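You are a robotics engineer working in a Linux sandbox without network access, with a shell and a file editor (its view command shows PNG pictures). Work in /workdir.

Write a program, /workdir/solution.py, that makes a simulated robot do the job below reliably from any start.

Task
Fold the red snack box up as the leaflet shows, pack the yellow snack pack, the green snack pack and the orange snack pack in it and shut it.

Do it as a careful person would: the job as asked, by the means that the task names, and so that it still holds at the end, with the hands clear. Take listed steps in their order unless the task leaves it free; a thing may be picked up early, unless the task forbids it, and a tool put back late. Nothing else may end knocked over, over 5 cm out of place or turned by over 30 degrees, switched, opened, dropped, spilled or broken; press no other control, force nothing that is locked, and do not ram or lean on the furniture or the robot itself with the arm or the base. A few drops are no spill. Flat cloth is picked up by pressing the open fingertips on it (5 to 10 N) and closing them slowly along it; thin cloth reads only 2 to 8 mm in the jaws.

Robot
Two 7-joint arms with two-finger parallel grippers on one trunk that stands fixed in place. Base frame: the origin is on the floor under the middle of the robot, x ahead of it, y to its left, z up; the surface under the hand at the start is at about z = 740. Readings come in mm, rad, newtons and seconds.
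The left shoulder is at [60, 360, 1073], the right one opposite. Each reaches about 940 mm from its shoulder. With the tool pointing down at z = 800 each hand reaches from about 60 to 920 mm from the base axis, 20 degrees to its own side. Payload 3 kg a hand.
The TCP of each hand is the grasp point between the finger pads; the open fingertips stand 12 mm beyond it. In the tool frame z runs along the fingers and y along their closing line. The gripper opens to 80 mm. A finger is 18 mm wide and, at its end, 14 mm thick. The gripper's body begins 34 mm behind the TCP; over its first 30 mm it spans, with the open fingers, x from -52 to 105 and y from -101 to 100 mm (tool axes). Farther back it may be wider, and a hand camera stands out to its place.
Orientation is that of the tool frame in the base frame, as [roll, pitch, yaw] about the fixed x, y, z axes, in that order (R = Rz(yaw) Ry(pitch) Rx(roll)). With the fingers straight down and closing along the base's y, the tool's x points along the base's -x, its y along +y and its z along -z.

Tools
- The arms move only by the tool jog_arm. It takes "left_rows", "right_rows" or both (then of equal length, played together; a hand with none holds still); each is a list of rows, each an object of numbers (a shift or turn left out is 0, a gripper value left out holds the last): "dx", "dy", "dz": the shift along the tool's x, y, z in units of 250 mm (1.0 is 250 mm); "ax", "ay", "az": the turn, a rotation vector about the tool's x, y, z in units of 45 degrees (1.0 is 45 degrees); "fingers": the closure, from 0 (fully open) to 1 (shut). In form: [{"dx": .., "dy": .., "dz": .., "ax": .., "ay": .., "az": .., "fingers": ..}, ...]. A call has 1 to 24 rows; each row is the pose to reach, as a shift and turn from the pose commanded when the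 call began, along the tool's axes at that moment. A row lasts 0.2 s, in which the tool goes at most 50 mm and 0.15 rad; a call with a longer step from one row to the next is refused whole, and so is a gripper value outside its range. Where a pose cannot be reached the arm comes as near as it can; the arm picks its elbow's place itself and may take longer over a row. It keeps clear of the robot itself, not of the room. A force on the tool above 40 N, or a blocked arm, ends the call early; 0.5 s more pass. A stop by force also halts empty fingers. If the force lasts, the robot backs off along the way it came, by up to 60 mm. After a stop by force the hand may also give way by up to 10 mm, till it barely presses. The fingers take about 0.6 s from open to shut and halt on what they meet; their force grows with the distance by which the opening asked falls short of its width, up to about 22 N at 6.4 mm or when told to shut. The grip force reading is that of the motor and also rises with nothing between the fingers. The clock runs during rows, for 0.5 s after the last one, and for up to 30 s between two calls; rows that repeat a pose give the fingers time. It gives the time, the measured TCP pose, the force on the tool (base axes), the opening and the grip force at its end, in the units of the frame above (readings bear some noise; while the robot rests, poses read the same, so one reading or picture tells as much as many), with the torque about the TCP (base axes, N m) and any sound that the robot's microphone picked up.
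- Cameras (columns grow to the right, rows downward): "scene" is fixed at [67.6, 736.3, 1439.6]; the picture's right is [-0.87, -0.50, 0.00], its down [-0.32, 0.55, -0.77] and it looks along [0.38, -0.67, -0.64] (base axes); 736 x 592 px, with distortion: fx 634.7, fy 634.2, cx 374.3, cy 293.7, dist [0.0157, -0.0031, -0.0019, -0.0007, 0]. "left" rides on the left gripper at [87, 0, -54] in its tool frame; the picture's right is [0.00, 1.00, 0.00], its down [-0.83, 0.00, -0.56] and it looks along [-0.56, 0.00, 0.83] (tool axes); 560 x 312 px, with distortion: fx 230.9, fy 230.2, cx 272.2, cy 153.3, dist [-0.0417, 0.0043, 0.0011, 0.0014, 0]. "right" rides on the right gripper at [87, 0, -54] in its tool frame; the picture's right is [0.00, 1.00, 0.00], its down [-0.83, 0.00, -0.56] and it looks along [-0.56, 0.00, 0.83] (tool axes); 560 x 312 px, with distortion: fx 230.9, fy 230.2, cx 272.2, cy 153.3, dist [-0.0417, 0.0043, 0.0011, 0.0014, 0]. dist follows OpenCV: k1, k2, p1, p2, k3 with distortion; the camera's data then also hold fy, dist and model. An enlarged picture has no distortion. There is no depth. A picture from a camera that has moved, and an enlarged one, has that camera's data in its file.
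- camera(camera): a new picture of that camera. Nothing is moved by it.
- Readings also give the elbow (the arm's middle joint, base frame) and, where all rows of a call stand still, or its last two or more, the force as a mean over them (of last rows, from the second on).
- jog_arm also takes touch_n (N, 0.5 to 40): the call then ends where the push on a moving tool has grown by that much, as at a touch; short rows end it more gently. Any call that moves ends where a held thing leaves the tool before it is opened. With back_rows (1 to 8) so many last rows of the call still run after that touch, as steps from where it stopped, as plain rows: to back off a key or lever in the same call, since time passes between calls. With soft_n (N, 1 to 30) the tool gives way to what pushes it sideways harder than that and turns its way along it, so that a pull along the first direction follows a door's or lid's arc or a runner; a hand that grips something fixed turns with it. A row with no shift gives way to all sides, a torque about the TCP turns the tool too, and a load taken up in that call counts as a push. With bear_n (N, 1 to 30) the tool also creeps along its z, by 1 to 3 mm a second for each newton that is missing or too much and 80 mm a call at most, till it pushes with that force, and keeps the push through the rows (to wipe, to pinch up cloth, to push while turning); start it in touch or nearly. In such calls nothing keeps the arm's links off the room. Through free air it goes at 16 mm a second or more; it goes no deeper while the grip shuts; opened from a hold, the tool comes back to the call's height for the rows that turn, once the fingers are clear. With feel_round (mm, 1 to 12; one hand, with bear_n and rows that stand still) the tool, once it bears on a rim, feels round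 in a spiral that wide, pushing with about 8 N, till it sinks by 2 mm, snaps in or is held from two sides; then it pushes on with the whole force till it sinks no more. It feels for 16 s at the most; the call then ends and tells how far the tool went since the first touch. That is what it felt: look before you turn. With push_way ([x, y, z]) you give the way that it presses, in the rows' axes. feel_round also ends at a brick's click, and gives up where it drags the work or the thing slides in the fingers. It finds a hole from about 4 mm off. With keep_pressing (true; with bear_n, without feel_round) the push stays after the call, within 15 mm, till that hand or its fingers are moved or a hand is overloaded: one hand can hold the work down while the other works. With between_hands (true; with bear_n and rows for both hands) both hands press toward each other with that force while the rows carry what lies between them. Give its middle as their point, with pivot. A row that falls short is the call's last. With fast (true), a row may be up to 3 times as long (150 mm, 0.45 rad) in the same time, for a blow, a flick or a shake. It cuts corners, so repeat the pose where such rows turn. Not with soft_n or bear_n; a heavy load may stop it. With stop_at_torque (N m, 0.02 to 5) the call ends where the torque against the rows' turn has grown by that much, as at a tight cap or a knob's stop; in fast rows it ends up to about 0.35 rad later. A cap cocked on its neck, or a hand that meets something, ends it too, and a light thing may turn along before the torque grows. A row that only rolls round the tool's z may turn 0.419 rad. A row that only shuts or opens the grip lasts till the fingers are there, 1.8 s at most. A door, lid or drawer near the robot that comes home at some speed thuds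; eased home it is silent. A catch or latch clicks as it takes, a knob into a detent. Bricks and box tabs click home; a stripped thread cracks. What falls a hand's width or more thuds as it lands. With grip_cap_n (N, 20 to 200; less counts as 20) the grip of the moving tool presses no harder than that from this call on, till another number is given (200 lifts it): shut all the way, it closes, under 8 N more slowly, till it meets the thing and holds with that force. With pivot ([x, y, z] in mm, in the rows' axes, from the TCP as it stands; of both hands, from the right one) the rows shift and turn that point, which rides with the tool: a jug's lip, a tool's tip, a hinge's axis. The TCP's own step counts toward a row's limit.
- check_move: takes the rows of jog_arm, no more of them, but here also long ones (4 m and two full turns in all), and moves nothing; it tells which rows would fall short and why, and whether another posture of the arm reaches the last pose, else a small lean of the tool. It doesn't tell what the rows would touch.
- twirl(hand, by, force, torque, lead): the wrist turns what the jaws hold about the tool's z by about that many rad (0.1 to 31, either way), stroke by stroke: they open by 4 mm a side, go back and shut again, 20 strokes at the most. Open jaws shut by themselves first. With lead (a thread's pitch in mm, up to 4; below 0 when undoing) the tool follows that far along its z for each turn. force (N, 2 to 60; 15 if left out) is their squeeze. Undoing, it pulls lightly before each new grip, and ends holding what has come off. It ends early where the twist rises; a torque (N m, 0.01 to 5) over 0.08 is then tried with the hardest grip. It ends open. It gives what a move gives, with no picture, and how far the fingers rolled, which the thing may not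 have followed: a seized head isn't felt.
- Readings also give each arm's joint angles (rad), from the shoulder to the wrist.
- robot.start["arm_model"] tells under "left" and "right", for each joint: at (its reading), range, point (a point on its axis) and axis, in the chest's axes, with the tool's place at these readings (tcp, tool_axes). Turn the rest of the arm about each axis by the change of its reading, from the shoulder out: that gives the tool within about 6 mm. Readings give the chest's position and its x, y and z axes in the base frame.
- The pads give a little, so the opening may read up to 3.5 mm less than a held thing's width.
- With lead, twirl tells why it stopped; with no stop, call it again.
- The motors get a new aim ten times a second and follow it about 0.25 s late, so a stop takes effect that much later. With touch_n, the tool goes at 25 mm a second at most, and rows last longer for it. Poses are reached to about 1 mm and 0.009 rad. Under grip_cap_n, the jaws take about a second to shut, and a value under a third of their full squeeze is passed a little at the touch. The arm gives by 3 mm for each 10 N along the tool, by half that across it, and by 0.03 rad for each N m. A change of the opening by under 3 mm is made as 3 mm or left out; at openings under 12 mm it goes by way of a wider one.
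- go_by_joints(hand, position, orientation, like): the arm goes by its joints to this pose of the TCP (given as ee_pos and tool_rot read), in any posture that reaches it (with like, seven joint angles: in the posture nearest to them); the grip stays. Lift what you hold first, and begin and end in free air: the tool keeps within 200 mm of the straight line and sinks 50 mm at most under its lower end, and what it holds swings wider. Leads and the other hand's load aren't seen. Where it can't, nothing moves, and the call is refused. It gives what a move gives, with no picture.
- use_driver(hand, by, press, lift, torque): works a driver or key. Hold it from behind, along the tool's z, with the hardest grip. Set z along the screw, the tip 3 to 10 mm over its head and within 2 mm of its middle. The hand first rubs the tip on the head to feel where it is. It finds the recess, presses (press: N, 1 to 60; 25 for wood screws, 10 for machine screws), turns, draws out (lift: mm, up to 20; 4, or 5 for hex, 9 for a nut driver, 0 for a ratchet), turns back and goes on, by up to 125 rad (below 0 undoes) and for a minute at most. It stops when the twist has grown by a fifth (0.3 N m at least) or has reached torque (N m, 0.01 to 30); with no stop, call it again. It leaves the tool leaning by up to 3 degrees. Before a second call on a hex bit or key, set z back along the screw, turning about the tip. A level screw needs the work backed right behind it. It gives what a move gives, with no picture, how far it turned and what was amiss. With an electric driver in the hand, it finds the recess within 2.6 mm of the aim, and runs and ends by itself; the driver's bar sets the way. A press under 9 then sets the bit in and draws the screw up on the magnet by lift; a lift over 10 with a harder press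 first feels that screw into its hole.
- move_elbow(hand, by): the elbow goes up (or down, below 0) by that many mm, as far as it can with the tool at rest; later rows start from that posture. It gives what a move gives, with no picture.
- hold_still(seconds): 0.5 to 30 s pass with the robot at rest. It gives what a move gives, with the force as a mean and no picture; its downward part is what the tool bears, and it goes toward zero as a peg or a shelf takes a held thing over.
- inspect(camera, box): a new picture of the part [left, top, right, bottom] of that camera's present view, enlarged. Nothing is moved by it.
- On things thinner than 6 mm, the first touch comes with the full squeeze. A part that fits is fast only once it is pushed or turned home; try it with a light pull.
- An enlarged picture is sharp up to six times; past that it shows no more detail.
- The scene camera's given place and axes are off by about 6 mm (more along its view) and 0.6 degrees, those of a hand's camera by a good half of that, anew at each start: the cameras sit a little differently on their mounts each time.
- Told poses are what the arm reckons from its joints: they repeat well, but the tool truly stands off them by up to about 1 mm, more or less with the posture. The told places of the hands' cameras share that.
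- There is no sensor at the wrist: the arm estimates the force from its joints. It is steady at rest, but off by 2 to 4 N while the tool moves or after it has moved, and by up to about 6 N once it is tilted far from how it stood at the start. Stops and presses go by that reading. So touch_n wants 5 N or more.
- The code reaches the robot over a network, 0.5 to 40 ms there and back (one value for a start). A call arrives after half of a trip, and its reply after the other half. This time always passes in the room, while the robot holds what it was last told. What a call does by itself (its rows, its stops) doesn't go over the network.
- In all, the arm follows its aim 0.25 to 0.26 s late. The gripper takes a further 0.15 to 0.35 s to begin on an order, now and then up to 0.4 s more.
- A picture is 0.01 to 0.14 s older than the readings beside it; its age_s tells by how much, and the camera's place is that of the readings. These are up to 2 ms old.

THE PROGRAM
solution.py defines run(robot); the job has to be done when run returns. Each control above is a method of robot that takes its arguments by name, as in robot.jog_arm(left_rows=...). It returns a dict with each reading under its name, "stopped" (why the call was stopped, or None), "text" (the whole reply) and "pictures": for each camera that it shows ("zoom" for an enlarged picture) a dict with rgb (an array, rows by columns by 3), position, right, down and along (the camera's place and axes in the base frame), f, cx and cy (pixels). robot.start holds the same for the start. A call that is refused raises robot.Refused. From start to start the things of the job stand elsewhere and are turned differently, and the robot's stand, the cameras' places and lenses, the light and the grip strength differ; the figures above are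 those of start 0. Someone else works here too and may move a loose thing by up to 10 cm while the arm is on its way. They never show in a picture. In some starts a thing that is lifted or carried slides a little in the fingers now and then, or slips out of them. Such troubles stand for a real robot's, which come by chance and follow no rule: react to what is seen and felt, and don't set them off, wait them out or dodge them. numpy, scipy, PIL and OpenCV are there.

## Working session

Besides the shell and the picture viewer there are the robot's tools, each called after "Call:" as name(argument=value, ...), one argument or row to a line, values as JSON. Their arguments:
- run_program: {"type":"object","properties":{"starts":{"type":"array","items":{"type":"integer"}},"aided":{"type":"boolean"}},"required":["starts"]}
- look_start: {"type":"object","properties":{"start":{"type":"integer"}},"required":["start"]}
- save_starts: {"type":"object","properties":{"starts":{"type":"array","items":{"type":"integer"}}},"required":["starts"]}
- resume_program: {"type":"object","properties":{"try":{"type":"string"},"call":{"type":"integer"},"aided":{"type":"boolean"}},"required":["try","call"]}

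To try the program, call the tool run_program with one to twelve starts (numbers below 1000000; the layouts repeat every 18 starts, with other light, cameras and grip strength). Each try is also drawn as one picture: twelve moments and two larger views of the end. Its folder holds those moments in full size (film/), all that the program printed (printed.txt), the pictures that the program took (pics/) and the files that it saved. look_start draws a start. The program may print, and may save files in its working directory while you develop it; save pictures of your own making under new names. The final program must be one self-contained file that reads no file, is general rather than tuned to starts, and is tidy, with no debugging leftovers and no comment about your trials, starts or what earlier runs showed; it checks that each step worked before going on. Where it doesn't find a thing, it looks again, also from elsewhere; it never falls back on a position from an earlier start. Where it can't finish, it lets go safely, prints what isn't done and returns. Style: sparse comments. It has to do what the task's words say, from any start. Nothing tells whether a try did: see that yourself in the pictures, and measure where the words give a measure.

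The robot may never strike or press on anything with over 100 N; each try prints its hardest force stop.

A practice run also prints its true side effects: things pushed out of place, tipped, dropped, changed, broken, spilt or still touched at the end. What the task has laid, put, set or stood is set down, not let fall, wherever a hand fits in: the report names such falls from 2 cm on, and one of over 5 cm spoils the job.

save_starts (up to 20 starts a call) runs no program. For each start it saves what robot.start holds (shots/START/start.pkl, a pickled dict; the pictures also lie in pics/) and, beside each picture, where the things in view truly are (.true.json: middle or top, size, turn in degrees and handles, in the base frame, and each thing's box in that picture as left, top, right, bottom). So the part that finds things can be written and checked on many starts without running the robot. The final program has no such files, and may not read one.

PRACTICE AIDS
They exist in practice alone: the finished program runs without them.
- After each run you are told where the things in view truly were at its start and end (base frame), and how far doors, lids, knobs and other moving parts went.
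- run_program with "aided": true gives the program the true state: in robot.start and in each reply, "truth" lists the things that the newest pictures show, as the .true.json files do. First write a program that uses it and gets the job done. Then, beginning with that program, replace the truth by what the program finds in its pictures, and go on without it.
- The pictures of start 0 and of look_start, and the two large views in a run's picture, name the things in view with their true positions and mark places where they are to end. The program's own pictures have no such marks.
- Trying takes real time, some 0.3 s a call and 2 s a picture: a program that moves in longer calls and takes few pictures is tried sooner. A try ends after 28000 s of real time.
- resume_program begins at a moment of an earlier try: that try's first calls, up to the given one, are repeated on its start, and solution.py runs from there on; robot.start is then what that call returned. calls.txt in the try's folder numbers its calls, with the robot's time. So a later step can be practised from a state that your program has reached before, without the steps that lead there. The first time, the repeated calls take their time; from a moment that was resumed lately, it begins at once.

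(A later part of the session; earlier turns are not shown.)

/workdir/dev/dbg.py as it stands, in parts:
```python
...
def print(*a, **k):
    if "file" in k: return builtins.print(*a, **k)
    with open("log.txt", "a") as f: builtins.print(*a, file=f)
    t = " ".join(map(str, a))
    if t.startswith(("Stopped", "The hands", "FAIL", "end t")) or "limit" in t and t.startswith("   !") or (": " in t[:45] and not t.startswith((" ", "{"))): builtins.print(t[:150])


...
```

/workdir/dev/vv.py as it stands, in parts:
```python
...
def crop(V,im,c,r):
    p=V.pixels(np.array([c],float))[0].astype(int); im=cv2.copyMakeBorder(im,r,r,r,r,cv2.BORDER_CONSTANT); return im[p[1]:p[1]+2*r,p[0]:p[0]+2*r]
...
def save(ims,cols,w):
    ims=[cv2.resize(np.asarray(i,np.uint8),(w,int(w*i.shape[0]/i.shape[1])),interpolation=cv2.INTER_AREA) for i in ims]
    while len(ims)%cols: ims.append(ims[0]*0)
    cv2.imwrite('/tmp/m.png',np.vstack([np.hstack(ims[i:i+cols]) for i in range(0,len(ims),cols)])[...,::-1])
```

Call:
run_program(
  starts=[126,127,128,129,130,143],
)

```text
start 126: the program ran to its end; ended at 635 s after 303 calls; force stops 3, the hardest at 60 N; side effects: none; picture: runs/089_start126/film.png
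truly, at the start (base frame, mm): red snack box middle [435.0, 100.0, 753.0], turned -5.0 degrees; yellow snack pack middle [572.0, -180.0, 762.0], turned -95.0 degrees; red snack box inside top [435.0, 102.0, 755.0], turned -5.0 degrees; green snack pack middle [419.0, -254.0, 762.0], turned -88.0 degrees; orange snack pack middle [360.0, -230.0, 762.0], turned -89.0 degrees; order box leaflet middle [758.0, 45.0, 873.0], turned -79.0 degrees; red snack box right side middle [545.0, 90.0, 753.0], turned to 0.0 degrees (shut 90.0, open 0.0); red snack box right back ear middle [556.0, 205.0, 753.0], turned to 0.0 degrees (shut 90.0, open 0.0); red snack box right front ear middle [534.0, -27.0, 753.0], turned to -0.0 degrees (shut 90.0, open 0.0); order box board middle [445.0, 70.0, 746.0], turned -90.0 degrees; red snack box back wall middle [446.0, 216.0, 753.0], turned to -0.0 degrees (shut 90.0, open 0.0); red snack box right lid wing middle [557.0, 320.0, 753.0], turned to 0.0 degrees (shut 90.0, open 0.0); red snack box front wall middle [424.0, -15.0, 753.0], turned to -0.0 degrees (shut 90.0, open 0.0); red snack box wall top middle [421.0, -43.0, 753.0], turned to -0.0 degrees (shut 90.0, open 0.0); red snack box inner wall middle [418.0, -70.0, 753.0], turned to 0.0 degrees (shut 90.0, open 0.0); red snack box lid middle [456.0, 327.0, 753.0], turned to 0.0 degrees (shut 90.0, open 0.0)
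truly, at the end (base frame, mm): red snack box middle [404.0, 162.0, 753.0], turned -3.0 degrees; yellow snack pack middle [572.0, -180.0, 762.0], turned -95.0 degrees; red snack box inside top [404.0, 164.0, 755.0], turned -3.0 degrees; green snack pack middle [419.0, -254.0, 762.0], turned -88.0 degrees; orange snack pack middle [360.0, -230.0, 762.0], turned -89.0 degrees; red snack box lid flap middle [424.0, 495.0, 754.0], turned to 0.1 degrees (shut 90.0, open 0.0); red snack box lid middle [418.0, 389.0, 753.0], turned to 0.0 degrees (shut 90.0, open 0.0); red snack box right lid wing middle [519.0, 386.0, 754.0], turned to 0.2 degrees (shut 90.0, open 0.0); red snack box left lid wing middle [317.0, 398.0, 754.0], turned to 0.1 degrees (shut 90.0, open 0.0); red snack box back wall middle [411.0, 278.0, 753.0], turned to -0.0 degrees (shut 90.0, open 0.0); red snack box right back ear middle [468.0, 247.0, 778.0], turned to 87.9 degrees (shut 90.0, open 0.0); red snack box left back ear middle [351.0, 254.0, 777.0], turned to 88.0 degrees (shut 90.0, open 0.0); red snack box right side middle [490.0, 157.0, 778.0], turned to 89.8 degrees (shut 90.0, open 0.0); red snack box left side middle [318.0, 167.0, 778.0], turned to 91.8 degrees (shut 90.0, open 0.0)
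truly, parts that move: red snack box right side turns from 90 (shut) to 0 (open) degrees: 0 at the start, 0 to 155 on the way, 89.8 at the end; red snack box right back ear turns from 90 (shut) to 0 (open) degrees: 0 at the start, -59.7 to 152.6 on the way, 87.9 at the end; red snack box right front ear turns from 90 (shut) to 0 (open) degrees: -0 at the start, -52.3 to 154.6 on the way, 89.7 at the end; red snack box back wall turns from 90 (shut) to 0 (open) degrees: -0 at the start, -1.7 to 3.6 on the way, -0 at the end; red snack box right lid wing turns from 90 (shut) to 0 (open) degrees: 0 at the start, 0 to 0.2 on the way, 0.2 at the end; red snack box front wall turns from 90 (shut) to 0 (open) degrees: -0 at the start, -0 to 90.5 on the way, 51.8 at the end; red snack box wall top turns from 90 (shut) to 0 (open) degrees: -0 at the start, -80.9 to 85.5 on the way, -22.1 at the end; red snack box inner wall turns from 90 (shut) to 0 (open) degrees: 0 at the start, -0.6 to 168 on the way, 92.7 at the end
lock the front wall: stopped in row 2 (right hand): the force on the tool passed its limit at 40 N (the readings are from after the stop); the commanded pose is now the measured one
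lock the front wall: the inner wall isn't upright between the fingers
lock the front wall: the inner wall isn't upright between the fingers
lock the front wall: the inner wall isn't upright between the fingers
lock the front wall: the inner wall isn't upright between the fingers
Stopped: could not lock the front wall. Not done: lock the front wall, fold the back wall, pack the snacks, fold the wings and the flap, shut the lid.

start 127: the program ran to its end; ended at 1080 s after 521 calls; force stops 1, the hardest at 40 N; side effects: none; picture: runs/089_start127/film.png
truly, at the start (base frame, mm): red snack box middle [436.0, 122.0, 753.0], turned 0.0 degrees; yellow snack pack middle [596.0, -211.0, 762.0], turned 39.0 degrees; red snack box inside top [436.0, 123.0, 755.0], turned 0.0 degrees; green snack pack middle [434.0, -172.0, 762.0], turned -92.0 degrees; orange snack pack middle [322.0, -156.0, 762.0], turned -100.0 degrees; red snack box right back ear middle [548.0, 237.0, 753.0], turned to 0.0 degrees (shut 90.0, open 0.0); red snack box right side middle [547.0, 121.0, 753.0], turned to 0.0 degrees (shut 90.0, open 0.0); red snack box back wall middle [437.0, 238.0, 753.0], turned to -0.0 degrees (shut 90.0, open 0.0); order box board middle [436.0, 128.0, 746.0], turned -90.0 degrees; red snack box inner wall middle [435.0, -50.0, 753.0], turned to 0.0 degrees (shut 90.0, open 0.0); red snack box right lid wing middle [539.0, 351.0, 753.0], turned to 0.0 degrees (shut 90.0, open 0.0); red snack box lid middle [438.0, 349.0, 753.0], turned to 0.0 degrees (shut 90.0, open 0.0); red snack box wall top middle [435.0, -22.0, 753.0], turned to -0.0 degrees (shut 90.0, open 0.0); red snack box right front ear middle [546.0, 3.0, 753.0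], turned to -0.0 degrees (shut 90.0, open 0.0); red snack box left back ear middle [326.0, 238.0, 753.0], turned to 0.0 degrees (shut 90.0, open 0.0); red snack box front wall middle [435.0, 5.0, 753.0], turned to -0.0 degrees (shut 90.0, open 0.0)
truly, at the end (base frame, mm): red snack box inside top [446.0, -78.0, 755.0], turned -1.0 degrees; red snack box wall top middle [445.0, -168.0, 803.0], turned to 85.8 degrees (shut 90.0, open 0.0); red snack box front wall middle [445.0, -172.0, 778.0], turned to 89.4 degrees (shut 90.0, open 0.0); red snack box inner wall middle [445.0, -165.0, 779.0], turned to 93.4 degrees (shut 90.0, open 0.0); red snack box lid flap middle [445.0, -160.0, 776.0], turned to 85.4 degrees (shut 90.0, open 0.0); red snack box lid middle [447.0, -73.0, 799.0], turned to 94.4 degrees (shut 90.0, open 0.0); red snack box left side middle [360.0, -78.0, 778.0], turned to 91.3 degrees (shut 90.0, open 0.0); red snack box right side middle [533.0, -82.0, 778.0], turned to 90.3 degrees (shut 90.0, open 0.0); red snack box left lid wing middle [365.0, -74.0, 780.0], turned to 92.0 degrees (shut 90.0, open 0.0); red snack box back wall middle [448.0, 13.0, 778.0], turned to 87.6 degrees (shut 90.0, open 0.0)
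truly, parts that move: red snack box right back ear turns from 90 (shut) to 0 (open) degrees: 0 at the start, -60 to 152.5 on the way, 89.5 at the end; red snack box right side turns from 90 (shut) to 0 (open) degrees: 0 at the start, 0 to 155.1 on the way, 90.3 at the end; red snack box back wall turns from 90 (shut) to 0 (open) degrees: -0 at the start, -0.7 to 90.5 on the way, 87.6 at the end; red snack box inner wall turns from 90 (shut) to 0 (open) degrees: 0 at the start, -1.4 to 101.4 on the way, 93.4 at the end; red snack box right lid wing turns from 90 (shut) to 0 (open) degrees: 0 at the start, 0 to 164.1 on the way, 95 at the end; red snack box lid turns from 90 (shut) to 0 (open) degrees: 0 at the start, -3.2 to 94.4 on the way, 94.4 at the end; red snack box wall top turns from 90 (shut) to 0 (open) degrees: -0 at the start, -0.1 to 98.5 on the way, 85.8 at the end; red snack box right front ear turns from 90 (shut) to 0 (open) degrees: -0 at the start, -52.9 to 154.2 on the way, 89.6 at the end
lock the front wall: the inner wall isn't upright between the fingers
pack the green pack: stopped in row 9 (right hand): the held thing left the tool; the commanded pose is now the measured one

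start 128: the program ran to its end; ended at 927 s after 429 calls; force stops 0; side effects: none; picture: runs/089_start128/film.png
truly, at the start (base frame, mm): red snack box middle [447.0, 275.0, 753.0], turned -5.0 degrees; yellow snack pack middle [596.0, -65.0, 762.0], turned -53.0 degrees; red snack box inside top [447.0, 277.0, 755.0], turned -5.0 degrees; green snack pack middle [489.0, -92.0, 762.0], turned -92.0 degrees; orange snack pack middle [359.0, -80.0, 762.0], turned -108.0 degrees; red snack box back wall middle [458.0, 391.0, 753.0], turned to -0.0 degrees (shut 90.0, open 0.0); red snack box right back ear middle [568.0, 380.0, 753.0], turned to 0.0 degrees (shut 90.0, open 0.0); red snack box lid middle [468.0, 502.0, 753.0], turned to 0.0 degrees (shut 90.0, open 0.0); red snack box right lid wing middle [569.0, 495.0, 753.0], turned to 0.0 degrees (shut 90.0, open 0.0); red snack box inner wall middle [431.0, 104.0, 753.0], turned to 0.0 degrees (shut 90.0, open 0.0); red snack box left back ear middle [347.0, 401.0, 753.0], turned to 0.0 degrees (shut 90.0, open 0.0); red snack box left lid wing middle [368.0, 514.0, 753.0], turned to 0.0 degrees (shut 90.0, open 0.0); red snack box right side middle [558.0, 265.0, 753.0], turned to 0.0 degrees (shut 90.0, open 0.0); red snack box wall top middle [433.0, 132.0, 753.0], turned to -0.0 degrees (shut 90.0, open 0.0); red snack box lid flap middle [478.0, 608.0, 753.0], turned to -0.0 degrees (shut 90.0, open 0.0); red snack box front wall middle [436.0, 160.0, 753.0], turned to -0.0 degrees (shut 90.0, open 0.0)
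truly, at the end (base frame, mm): red snack box inside top [421.0, -51.0, 755.0], turned 0.0 degrees; red snack box wall top middle [421.0, -141.0, 803.0], turned to 84.9 degrees (shut 90.0, open 0.0); red snack box front wall middle [421.0, -145.0, 778.0], turned to 89.4 degrees (shut 90.0, open 0.0); red snack box inner wall middle [421.0, -137.0, 779.0], turned to 94.2 degrees (shut 90.0, open 0.0); red snack box lid flap middle [421.0, -133.0, 776.0], turned to 86.1 degrees (shut 90.0, open 0.0); red snack box lid middle [421.0, -46.0, 799.0], turned to 93.8 degrees (shut 90.0, open 0.0); red snack box right side middle [508.0, -53.0, 778.0], turned to 90.5 degrees (shut 90.0, open 0.0); red snack box right lid wing middle [502.0, -49.0, 780.0], turned to 95.1 degrees (shut 90.0, open 0.0); red snack box left side middle [336.0, -52.0, 778.0], turned to 91.3 degrees (shut 90.0, open 0.0); red snack box left lid wing middle [340.0, -48.0, 780.0], turned to 92.0 degrees (shut 90.0, open 0.0); order box board middle [490.0, 208.0, 746.0], turned -90.0 degrees
truly, parts that move: red snack box back wall turns from 90 (shut) to 0 (open) degrees: -0 at the start, -0.8 to 90.5 on the way, 88.3 at the end; red snack box right back ear turns from 90 (shut) to 0 (open) degrees: 0 at the start, -59.8 to 153.1 on the way, 89.5 at the end; red snack box lid turns from 90 (shut) to 0 (open) degrees: 0 at the start, -1.7 to 93.8 on the way, 93.8 at the end; red snack box right lid wing turns from 90 (shut) to 0 (open) degrees: 0 at the start, 0 to 163.8 on the way, 95.1 at the end; red snack box inner wall turns from 90 (shut) to 0 (open) degrees: 0 at the start, -0.8 to 99.9 on the way, 94.2 at the end; red snack box left back ear turns from 90 (shut) to 0 (open) degrees: 0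 at the start, -70 to 153.2 on the way, 89.5 at the end; red snack box left lid wing turns from 90 (shut) to 0 (open) degrees: 0 at the start, 0 to 160.1 on the way, 92 at the end; red snack box right side turns from 90 (shut) to 0 (open) degrees: 0 at the start, 0 to 155 on the way, 90.5 at the end

start 129: the program ran to its end; ended at 982 s after 466 calls; force stops 1, the hardest at 40 N; side effects: none; picture: runs/089_start129/film.png
truly, at the start (base frame, mm): red snack box middle [432.0, 202.0, 753.0], turned 0.0 degrees; yellow snack pack middle [563.0, -95.0, 762.0], turned -63.0 degrees; red snack box inside top [432.0, 203.0, 755.0], turned 0.0 degrees; green snack pack middle [431.0, -92.0, 762.0], turned -92.0 degrees; orange snack pack middle [294.0, -81.0, 762.0], turned -100.0 degrees; red snack box back wall middle [432.0, 318.0, 753.0], turned to -0.0 degrees (shut 90.0, open 0.0); red snack box right back ear middle [543.0, 317.0, 753.0], turned to 0.0 degrees (shut 90.0, open 0.0); red snack box right side middle [543.0, 201.0, 753.0], turned to 0.0 degrees (shut 90.0, open 0.0); order box board middle [432.0, 208.0, 746.0], turned -90.0 degrees; red snack box lid middle [432.0, 429.0, 753.0], turned to 0.0 degrees (shut 90.0, open 0.0); red snack box right lid wing middle [533.0, 432.0, 753.0], turned to 0.0 degrees (shut 90.0, open 0.0); red snack box inner wall middle [431.0, 30.0, 753.0], turned to 0.0 degrees (shut 90.0, open 0.0); red snack box left back ear middle [321.0, 318.0, 753.0], turned to 0.0 degrees (shut 90.0, open 0.0); red snack box wall top middle [431.0, 57.0, 753.0], turned to -0.0 degrees (shut 90.0, open 0.0); red snack box right front ear middle [542.0, 84.0, 753.0], turned to -0.0 degrees (shut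 90.0, open 0.0); red snack box left side middle [320.0, 202.0, 753.0], turned to 0.0 degrees (shut 90.0, open 0.0)
truly, at the end (base frame, mm): red snack box inside top [444.0, -55.0, 755.0], turned 0.0 degrees; red snack box wall top middle [443.0, -146.0, 803.0], turned to 83.7 degrees (shut 90.0, open 0.0); red snack box front wall middle [443.0, -149.0, 778.0], turned to 89.5 degrees (shut 90.0, open 0.0); red snack box inner wall middle [443.0, -142.0, 779.0], turned to 95.4 degrees (shut 90.0, open 0.0); red snack box lid flap middle [444.0, -137.0, 777.0], turned to 86.0 degrees (shut 90.0, open 0.0); red snack box lid middle [444.0, -50.0, 800.0], turned to 93.9 degrees (shut 90.0, open 0.0); red snack box left side middle [358.0, -56.0, 778.0], turned to 91.4 degrees (shut 90.0, open 0.0); red snack box left lid wing middle [363.0, -52.0, 781.0], turned to 91.1 degrees (shut 90.0, open 0.0); red snack box right side middle [530.0, -58.0, 778.0], turned to 90.5 degrees (shut 90.0, open 0.0); order box board middle [432.0, 209.0, 746.0], turned -90.0 degrees
truly, parts that move: red snack box back wall turns from 90 (shut) to 0 (open) degrees: -0 at the start, -1 to 90.5 on the way, 87.8 at the end; red snack box right back ear turns from 90 (shut) to 0 (open) degrees: 0 at the start, -60.4 to 153.8 on the way, 89.5 at the end; red snack box right side turns from 90 (shut) to 0 (open) degrees: 0 at the start, 0 to 155.2 on the way, 90.5 at the end; red snack box lid turns from 90 (shut) to 0 (open) degrees: 0 at the start, -1.6 to 93.9 on the way, 93.9 at the end; red snack box right lid wing turns from 90 (shut) to 0 (open) degrees: 0 at the start, 0 to 165.8 on the way, 95.9 at the end; red snack box inner wall turns from 90 (shut) to 0 (open) degrees: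 0 at the start, 0 to 108.9 on the way, 95.4 at the end; red snack box left back ear turns from 90 (shut) to 0 (open) degrees: 0 at the start, -70.5 to 153.6 on the way, 89.7 at the end; red snack box wall top turns from 90 (shut) to 0 (open) degrees: -0 at the start, -0.1 to 98.6 on the way, 83.7 at the end
draw the blank clear: stopped in row 5 (left hand): the force on the tool passed its limit at 40 N (the readings are from after the stop); the commanded pose is now the measured one

start 130: the program ran to its end; ended at 919 s after 433 calls; force stops 0; side effects: none; picture: runs/089_start130/film.png
truly, at the start (base frame, mm): red snack box middle [495.0, 63.0, 753.0], turned 0.0 degrees; yellow snack pack middle [547.0, -252.0, 762.0], turned 86.0 degrees; red snack box inside top [495.0, 65.0, 755.0], turned 0.0 degrees; green snack pack middle [651.0, -264.0, 762.0], turned 78.0 degrees; orange snack pack middle [365.0, -304.0, 762.0], turned 155.0 degrees; red snack box right side middle [606.0, 64.0, 753.0], turned to 0.0 degrees (shut 90.0, open 0.0); red snack box right back ear middle [606.0, 179.0, 753.0], turned to 0.0 degrees (shut 90.0, open 0.0); red snack box back wall middle [495.0, 180.0, 753.0], turned to -0.0 degrees (shut 90.0, open 0.0); order box board middle [495.0, 70.0, 746.0], turned -90.0 degrees; red snack box right lid wing middle [596.0, 294.0, 753.0], turned to 0.0 degrees (shut 90.0, open 0.0); red snack box right front ear middle [606.0, -54.0, 753.0], turned to -0.0 degrees (shut 90.0, open 0.0); red snack box lid middle [495.0, 291.0, 753.0], turned to 0.0 degrees (shut 90.0, open 0.0); red snack box front wall middle [495.0, -53.0, 753.0], turned to -0.0 degrees (shut 90.0, open 0.0); order box leaflet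 middle [841.0, 19.0, 873.0], turned -101.0 degrees; red snack box left side middle [384.0, 63.0, 753.0], turned to 0.0 degrees (shut 90.0, open 0.0); red snack box left back ear middle [384.0, 179.0, 753.0], turned to 0.0 degrees (shut 90.0, open 0.0)
truly, at the end (base frame, mm): red snack box inside top [428.0, -78.0, 755.0], turned -1.0 degrees; red snack box wall top middle [426.0, -168.0, 803.0], turned to 86.4 degrees (shut 90.0, open 0.0); red snack box front wall middle [426.0, -171.0, 778.0], turned to 89.4 degrees (shut 90.0, open 0.0); red snack box inner wall middle [426.0, -164.0, 779.0], turned to 92.8 degrees (shut 90.0, open 0.0); red snack box lid middle [428.0, -73.0, 799.0], turned to 94.1 degrees (shut 90.0, open 0.0); red snack box right side middle [514.0, -81.0, 778.0], turned to 90.2 degrees (shut 90.0, open 0.0); red snack box right lid wing middle [508.0, -77.0, 780.0], turned to 95.2 degrees (shut 90.0, open 0.0); red snack box left side middle [342.0, -78.0, 778.0], turned to 91.5 degrees (shut 90.0, open 0.0); red snack box left lid wing middle [347.0, -74.0, 780.0], turned to 92.5 degrees (shut 90.0, open 0.0); red snack box back wall middle [430.0, 13.0, 778.0], turned to 88.0 degrees (shut 90.0, open 0.0)
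truly, parts that move: red snack box right side turns from 90 (shut) to 0 (open) degrees: 0 at the start, 0 to 154.9 on the way, 90.2 at the end; red snack box right back ear turns from 90 (shut) to 0 (open) degrees: 0 at the start, -59.2 to 152.9 on the way, 89.5 at the end; red snack box back wall turns from 90 (shut) to 0 (open) degrees: -0 at the start, -0.1 to 90.5 on the way, 88 at the end; red snack box right lid wing turns from 90 (shut) to 0 (open) degrees: 0 at the start, 0 to 164.5 on the way, 95.2 at the end; red snack box right front ear turns from 90 (shut) to 0 (open) degrees: -0 at the start, -52.5 to 153.1 on the way, 89.6 at the end; red snack box lid turns from 90 (shut) to 0 (open) degrees: 0 at the start, -1.9 to 94.1 on the way, 94.1 at the end; red snack box front wall turns from 90 (shut) to 0 (open) degrees: -0 at the start, -1.3 to 90.8 on the way, 89.4 at the end; red snack box left side turns from 90 (shut) to 0 (open) degrees: 0 at the start, 0 to 158.8 on the way, 91.5 at the end

start 143: the program ran to its end; ended at 979 s after 454 calls; force stops 0; side effects: none; picture: runs/089_start143/film.png
truly, at the start (base frame, mm): red snack box middle [512.0, 243.0, 753.0], turned -2.0 degrees; yellow snack pack middle [623.0, -132.0, 762.0], turned -87.0 degrees; red snack box inside top [512.0, 244.0, 755.0], turned -2.0 degrees; green snack pack middle [554.0, -160.0, 762.0], turned 80.0 degrees; orange snack pack middle [459.0, -28.0, 762.0], turned -144.0 degrees; red snack box right back ear middle [627.0, 354.0, 753.0], turned to 0.0 degrees (shut 90.0, open 0.0); red snack box back wall middle [516.0, 359.0, 753.0], turned to -0.0 degrees (shut 90.0, open 0.0); red snack box right side middle [623.0, 239.0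, 753.0], turned to 0.0 degrees (shut 90.0, open 0.0); red snack box right lid wing middle [622.0, 469.0, 753.0], turned to 0.0 degrees (shut 90.0, open 0.0); red snack box lid middle [520.0, 470.0, 753.0], turned to -0.0 degrees (shut 90.0, open 0.0); red snack box left back ear middle [406.0, 362.0, 753.0], turned to 0.0 degrees (shut 90.0, open 0.0); order box board middle [539.0, 168.0, 746.0], turned -90.0 degrees; red snack box left side middle [401.0, 246.0, 753.0], turned to 0.0 degrees (shut 90.0, open 0.0); red snack box left lid wing middle [419.0, 476.0, 753.0], turned to 0.0 degrees (shut 90.0, open 0.0); red snack box inner wall middle [506.0, 71.0, 753.0], turned to 0.0 degrees (shut 90.0, open 0.0); red snack box right front ear middle [619.0, 121.0, 753.0], turned to -0.0 degrees (shut 90.0, open 0.0)
truly, at the end (base frame, mm): red snack box middle [471.0, -81.0, 753.0], turned -1.0 degrees; red snack box inside top [471.0, -79.0, 755.0], turned -1.0 degrees; red snack box wall top middle [470.0, -169.0, 803.0], turned to 84.6 degrees (shut 90.0, open 0.0); red snack box front wall middle [470.0, -173.0, 778.0], turned to 89.4 degrees (shut 90.0, open 0.0); red snack box inner wall middle [470.0, -166.0, 779.0], turned to 94.5 degrees (shut 90.0, open 0.0); red snack box lid flap middle [470.0, -161.0, 776.0], turned to 85.4 degrees (shut 90.0, open 0.0); red snack box lid middle [471.0, -74.0, 799.0], turned to 94.4 degrees (shut 90.0, open 0.0); red snack box left side middle [385.0, -80.0, 778.0], turned to 91.2 degrees (shut 90.0, open 0.0); red snack box left lid wing middle [389.0, -76.0, 780.0], turned to 90.5 degrees (shut 90.0, open 0.0); red snack box right side middle [557.0, -82.0, 778.0], turned to 90.5 degrees (shut 90.0, open 0.0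); red snack box right lid wing middle [551.0, -77.0, 780.0], turned to 95.1 degrees (shut 90.0, open 0.0); red snack box back wall middle [472.0, 12.0, 778.0], turned to 87.8 degrees (shut 90.0, open 0.0); order box board middle [540.0, 168.0, 746.0], turned -90.0 degrees
truly, parts that move: red snack box right back ear turns from 90 (shut) to 0 (open) degrees: 0 at the start, -59.8 to 152.5 on the way, 89.5 at the end; red snack box back wall turns from 90 (shut) to 0 (open) degrees: -0 at the start, -0.2 to 90.5 on the way, 87.8 at the end; red snack box right side turns from 90 (shut) to 0 (open) degrees: 0 at the start, 0 to 155 on the way, 90.5 at the end; red snack box right lid wing turns from 90 (shut) to 0 (open) degrees: 0 at the start, 0 to 164.3 on the way, 95.1 at the end; red snack box lid turns from 90 (shut) to 0 (open) degrees: -0 at the start, -3.1 to 94.4 on the way, 94.4 at the end; red snack box left back ear turns from 90 (shut) to 0 (open) degrees: 0 at the start, -70.2 to 153.9 on the way, 89.5 at the end; red snack box left side turns from 90 (shut) to 0 (open) degrees: 0 at the start, 0 to 158.3 on the way, 91.2 at the end; red snack box left lid wing turns from 90 (shut) to 0 (open) degrees: 0 at the start, 0 to 159.7 on the way, 90.5 at the end
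```

View /workdir/runs/089_start126/film.png

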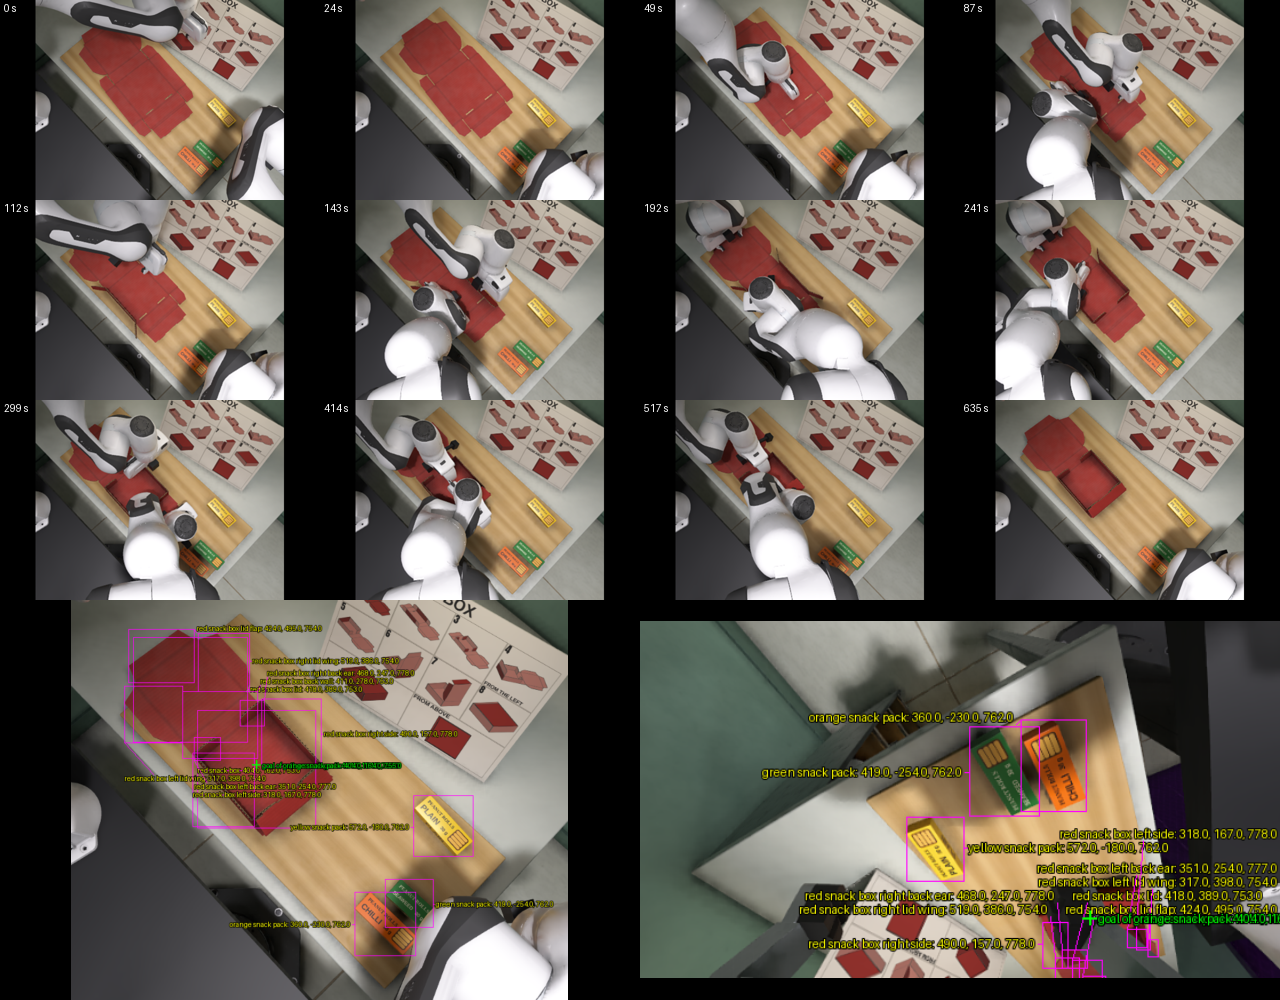

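```bash
cd /workdir/runs/089_start126; ls . pics film; sed -n 125,215p calls.txt | cut -c1-200
```

```text
.:
calls.txt
film
film.png
pics
printed.txt
solution.py

film:
00_0s.png
01_24s.png
02_49s.png
03_87s.png
04_112s.png
05_143s.png
06_192s.png
07_241s.png
08_299s.png
09_414s.png
10_517s.png
11_635s.png

pics:
000_left.json
000_left.png
000_right.json
000_right.png
000_scene.json
000_scene.png
003_left.json
003_left.png
006_left.json
006_left.png
013_left.json
013_left.png
015_left.json
015_left.png
018_left.json
018_left.png
020_left.json
020_left.png
024_right.json
024_right.png
027_right.json
027_right.png
029_right.json
029_right.png
032_right.json
032_right.png
036_left.json
036_left.png
046_left.json
046_left.png
077_left.json
077_left.png
105_left.json
105_left.png
151_left.json
151_left.png
177_left.json
177_left.png
210_left.json
210_left.png
243_left.json
243_left.png
280_left.json
280_left.png
313_left.json
313_left.png
349_left.json
349_left.png
125 274.4 s jog_arm
126 276.1 s jog_arm
127 278.2 s jog_arm
128 283.7 s jog_arm
129 285.0 s jog_arm
130 289.5 s hold_still
131 290.6 s jog_arm
132 292.6 s jog_arm
133 293.8 s jog_arm
134 294.6 s jog_arm
135 299.2 s jog_arm
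136 300.5 s jog_arm
137 301.6 s jog_arm
138 303.1 s jog_arm
139 304.9 s go_by_joints
140 306.4 s jog_arm
141 309.2 s go_by_joints
142 311.1 s jog_arm
143 311.1 s camera
144 315.8 s go_by_joints
145 317.1 s jog_arm
146 319.6 s jog_arm
147 321.1 s jog_arm
148 324.0 s jog_arm
149 325.9 s jog_arm
150 328.4 s jog_arm
151 330.1 s jog_arm
152 333.7 s jog_arm
153 336.0 s jog_arm
154 339.1 s jog_arm
155 340.7 s jog_arm
156 342.2 s jog_arm
157 343.5 s jog_arm
158 344.4 s jog_arm
159 345.3 s jog_arm
160 346.3 s jog_arm
161 347.3 s jog_arm
162 348.2 s jog_arm
163 349.3 s jog_arm
164 350.8 s jog_arm
165 352.3 s jog_arm
166 354.0 s jog_arm
167 355.3 s jog_arm
168 356.5 s jog_arm
169 357.6 s jog_arm
170 361.1 s go_by_joints
171 362.4 s jog_arm
172 367.0 s go_by_joints
173 367.0 s camera
174 372.8 s go_by_joints
175 374.1 s jog_arm
176 376.4 s jog_arm
177 377.9 s jog_arm
178 380.8 s jog_arm
179 382.9 s jog_arm
180 386.1 s jog_arm
181 387.2 s jog_arm
182 388.3 s jog_arm
183 389.9 s jog_arm
184 391.0 s jog_arm
185 392.9 s jog_arm
186 393.6 s jog_arm
187 394.3 s jog_arm
188 397.9 s jog_arm
189 401.5 s jog_arm
190 404.6 s jog_arm
191 407.7 s jog_arm
192 410.8 s jog_arm
193 414.4 s jog_arm
194 415.4 s jog_arm
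195 417.1 s jog_arm
196 418.1 s jog_arm
197 419.2 s jog_arm
198 420.4 s jog_arm
199 423.5 s go_by_joints
200 425.0 s jog_arm
201 426.3 s jog_arm
202 430.6 s go_by_joints
203 430.6 s camera
204 436.0 s go_by_joints
205 437.4 s jog_arm
206 439.8 s jog_arm
207 441.3 s jog_arm
208 444.2 s jog_arm
209 446.3 s jog_arm
210 448.8 s jog_arm
211 450.8 s jog_arm
212 452.0 s jog_arm
213 453.6 s jog_arm
214 454.7 s jog_arm
215 455.4 s jog_arm
```

```bash
cd /workdir/runs && ls 089_start127/pics | grep png | tr '\n' ' '; cat /tmp/mm.py; python3 - <<'E'
from PIL import Image
import glob
fs=['089_start126/pics/%s_left.png'%k for k in ('177','210','243','280')]
g=sorted(glob.glob('089_start127/pics/*_left.png'))
fs+=[f for f in g if 200<int(f.split('/')[-1][:3])<290][:2]
print(fs)
W=Image.new('RGB',(1680,1000))
for i,f in enumerate(fs):
    im=Image.open(f).crop((140,40,420,290)).resize((560,500),Image.LANCZOS); W.paste(im,(i%3*560,i//3*500))
W.save('/tmp/m.png')
E
sed -n 143,200p 089_start127/calls.txt | awk '{printf "%s:%s(%.1f) ", $1,$4,$2-p; p=$2}'; echo; echo;  sed -n 143,200p 089_start126/calls.txt | awk '{printf "%s:%s(%.1f) ", $1,$4,$2-p; p=$2}'
```

```text
000_left.png 000_right.png 000_scene.png 003_left.png 006_left.png 013_left.png 016_left.png 018_left.png 021_left.png 025_right.png 027_right.png 030_right.png 032_right.png 036_left.png 046_left.png 056_left.png 086_left.png 114_left.png 162_left.png 188_left.png 229_left.png 232_right.png 235_left.png 279_left.png 294_left.png 298_right.png 308_left.png 328_left.png 344_left.png 347_right.png 361_right.png 369_right.png 377_right.png 380_right.png 390_right.png 392_right.png 394_right.png 396_right.png 398_right.png 412_right.png 420_right.png 423_right.png 436_right.png 445_right.png 455_left.png 478_left.png 502_left.png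 526_left.png 537_left.png 577_left.png import sys
from PIL import Image, ImageDraw
fs=sys.argv[2:]; c=int(sys.argv[1]); W,H=560,312
M=Image.new('RGB',(W*c,H*((len(fs)+c-1)//c)))
for i,f in enumerate(fs):
    im=Image.open(f).convert('RGB'); im.thumbnail((W,H)); ImageDraw.Draw(im).text((4,4),f,fill='cyan'); M.paste(im,((i%c)*W,(i//c)*H))
M.save('/tmp/m.png')
['089_start126/pics/177_left.png', '089_start126/pics/210_left.png', '089_start126/pics/243_left.png', '089_start126/pics/280_left.png', '089_start127/pics/229_left.png', '089_start127/pics/235_left.png']
143:jog_arm(308.6) 144:jog_arm(1.1) 145:jog_arm(4.5) 146:jog_arm(1.5) 147:jog_arm(1.1) 148:jog_arm(1.5) 149:go_by_joints(2.3) 150:jog_arm(1.7) 151:go_by_joints(3.3) 152:jog_arm(1.7) 153:camera(0.0) 154:go_by_joints(4.9) 155:jog_arm(1.5) 156:jog_arm(2.6) 157:jog_arm(1.5) 158:jog_arm(3.5) 159:jog_arm(1.9) 160:jog_arm(2.1) 161:jog_arm(1.8) 162:jog_arm(3.5) 163:jog_arm(2.4) 164:jog_arm(3.2) 165:jog_arm(1.6) 166:jog_arm(1.5) 167:jog_arm(1.3) 168:jog_arm(0.9) 169:jog_arm(1.4) 170:jog_arm(0.9) 171:jog_arm(0.9) 172:jog_arm(0.9) 173:jog_arm(1.3) 174:jog_arm(0.9) 175:jog_arm(1.2) 176:jog_arm(1.3) 177:jog_arm(1.8) 178:jog_arm(0.8) 179:jog_arm(0.7) 180:jog_arm(3.1) 181:jog_arm(1.0) 182:jog_arm(1.1) 183:jog_arm(1.1) 184:jog_arm(1.4) 185:jog_arm(1.5) 186:go_by_joints(3.0) 187:jog_arm(1.8) 188:jog_arm(2.0) 189:go_by_joints(5.1) 190:camera(0.0) 191:go_by_joints(4.0) 192:go_by_joints(2.1) 193:camera(0.0) 194:go_by_joints(2.6) 195:go_by_joints(3.2) 196:camera(0.0) 197:go_by_joints(5.4) 198:jog_arm(2.3) 199:jog_arm(2.6) 200:jog_arm(1.5) 

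143:camera(311.1) 144:go_by_joints(4.7) 145:jog_arm(1.3) 146:jog_arm(2.5) 147:jog_arm(1.5) 148:jog_arm(2.9) 149:jog_arm(1.9) 150:jog_arm(2.5) 151:jog_arm(1.7) 152:jog_arm(3.6) 153:jog_arm(2.3) 154:jog_arm(3.1) 155:jog_arm(1.6) 156:jog_arm(1.5) 157:jog_arm(1.3) 158:jog_arm(0.9) 159:jog_arm(0.9) 160:jog_arm(1.0) 161:jog_arm(1.0) 162:jog_arm(0.9) 163:jog_arm(1.1) 164:jog_arm(1.5) 165:jog_arm(1.5) 166:jog_arm(1.7) 167:jog_arm(1.3) 168:jog_arm(1.2) 169:jog_arm(1.1) 170:go_by_joints(3.5) 171:jog_arm(1.3) 172:go_by_joints(4.6) 173:camera(0.0) 174:go_by_joints(5.8) 175:jog_arm(1.3) 176:jog_arm(2.3) 177:jog_arm(1.5) 178:jog_arm(2.9) 179:jog_arm(2.1) 180:jog_arm(3.2) 181:jog_arm(1.1) 182:jog_arm(1.1) 183:jog_arm(1.6) 184:jog_arm(1.1) 185:jog_arm(1.9) 186:jog_arm(0.7) 187:jog_arm(0.7) 188:jog_arm(3.6) 189:jog_arm(3.6) 190:jog_arm(3.1) 191:jog_arm(3.1) 192:jog_arm(3.1) 193:jog_arm(3.6) 194:jog_arm(1.0) 195:jog_arm(1.7) 196:jog_arm(1.0) 197:jog_arm(1.1) 198:jog_arm(1.2) 199:go_by_joints(3.1) 200:jog_arm(1.5) 
```

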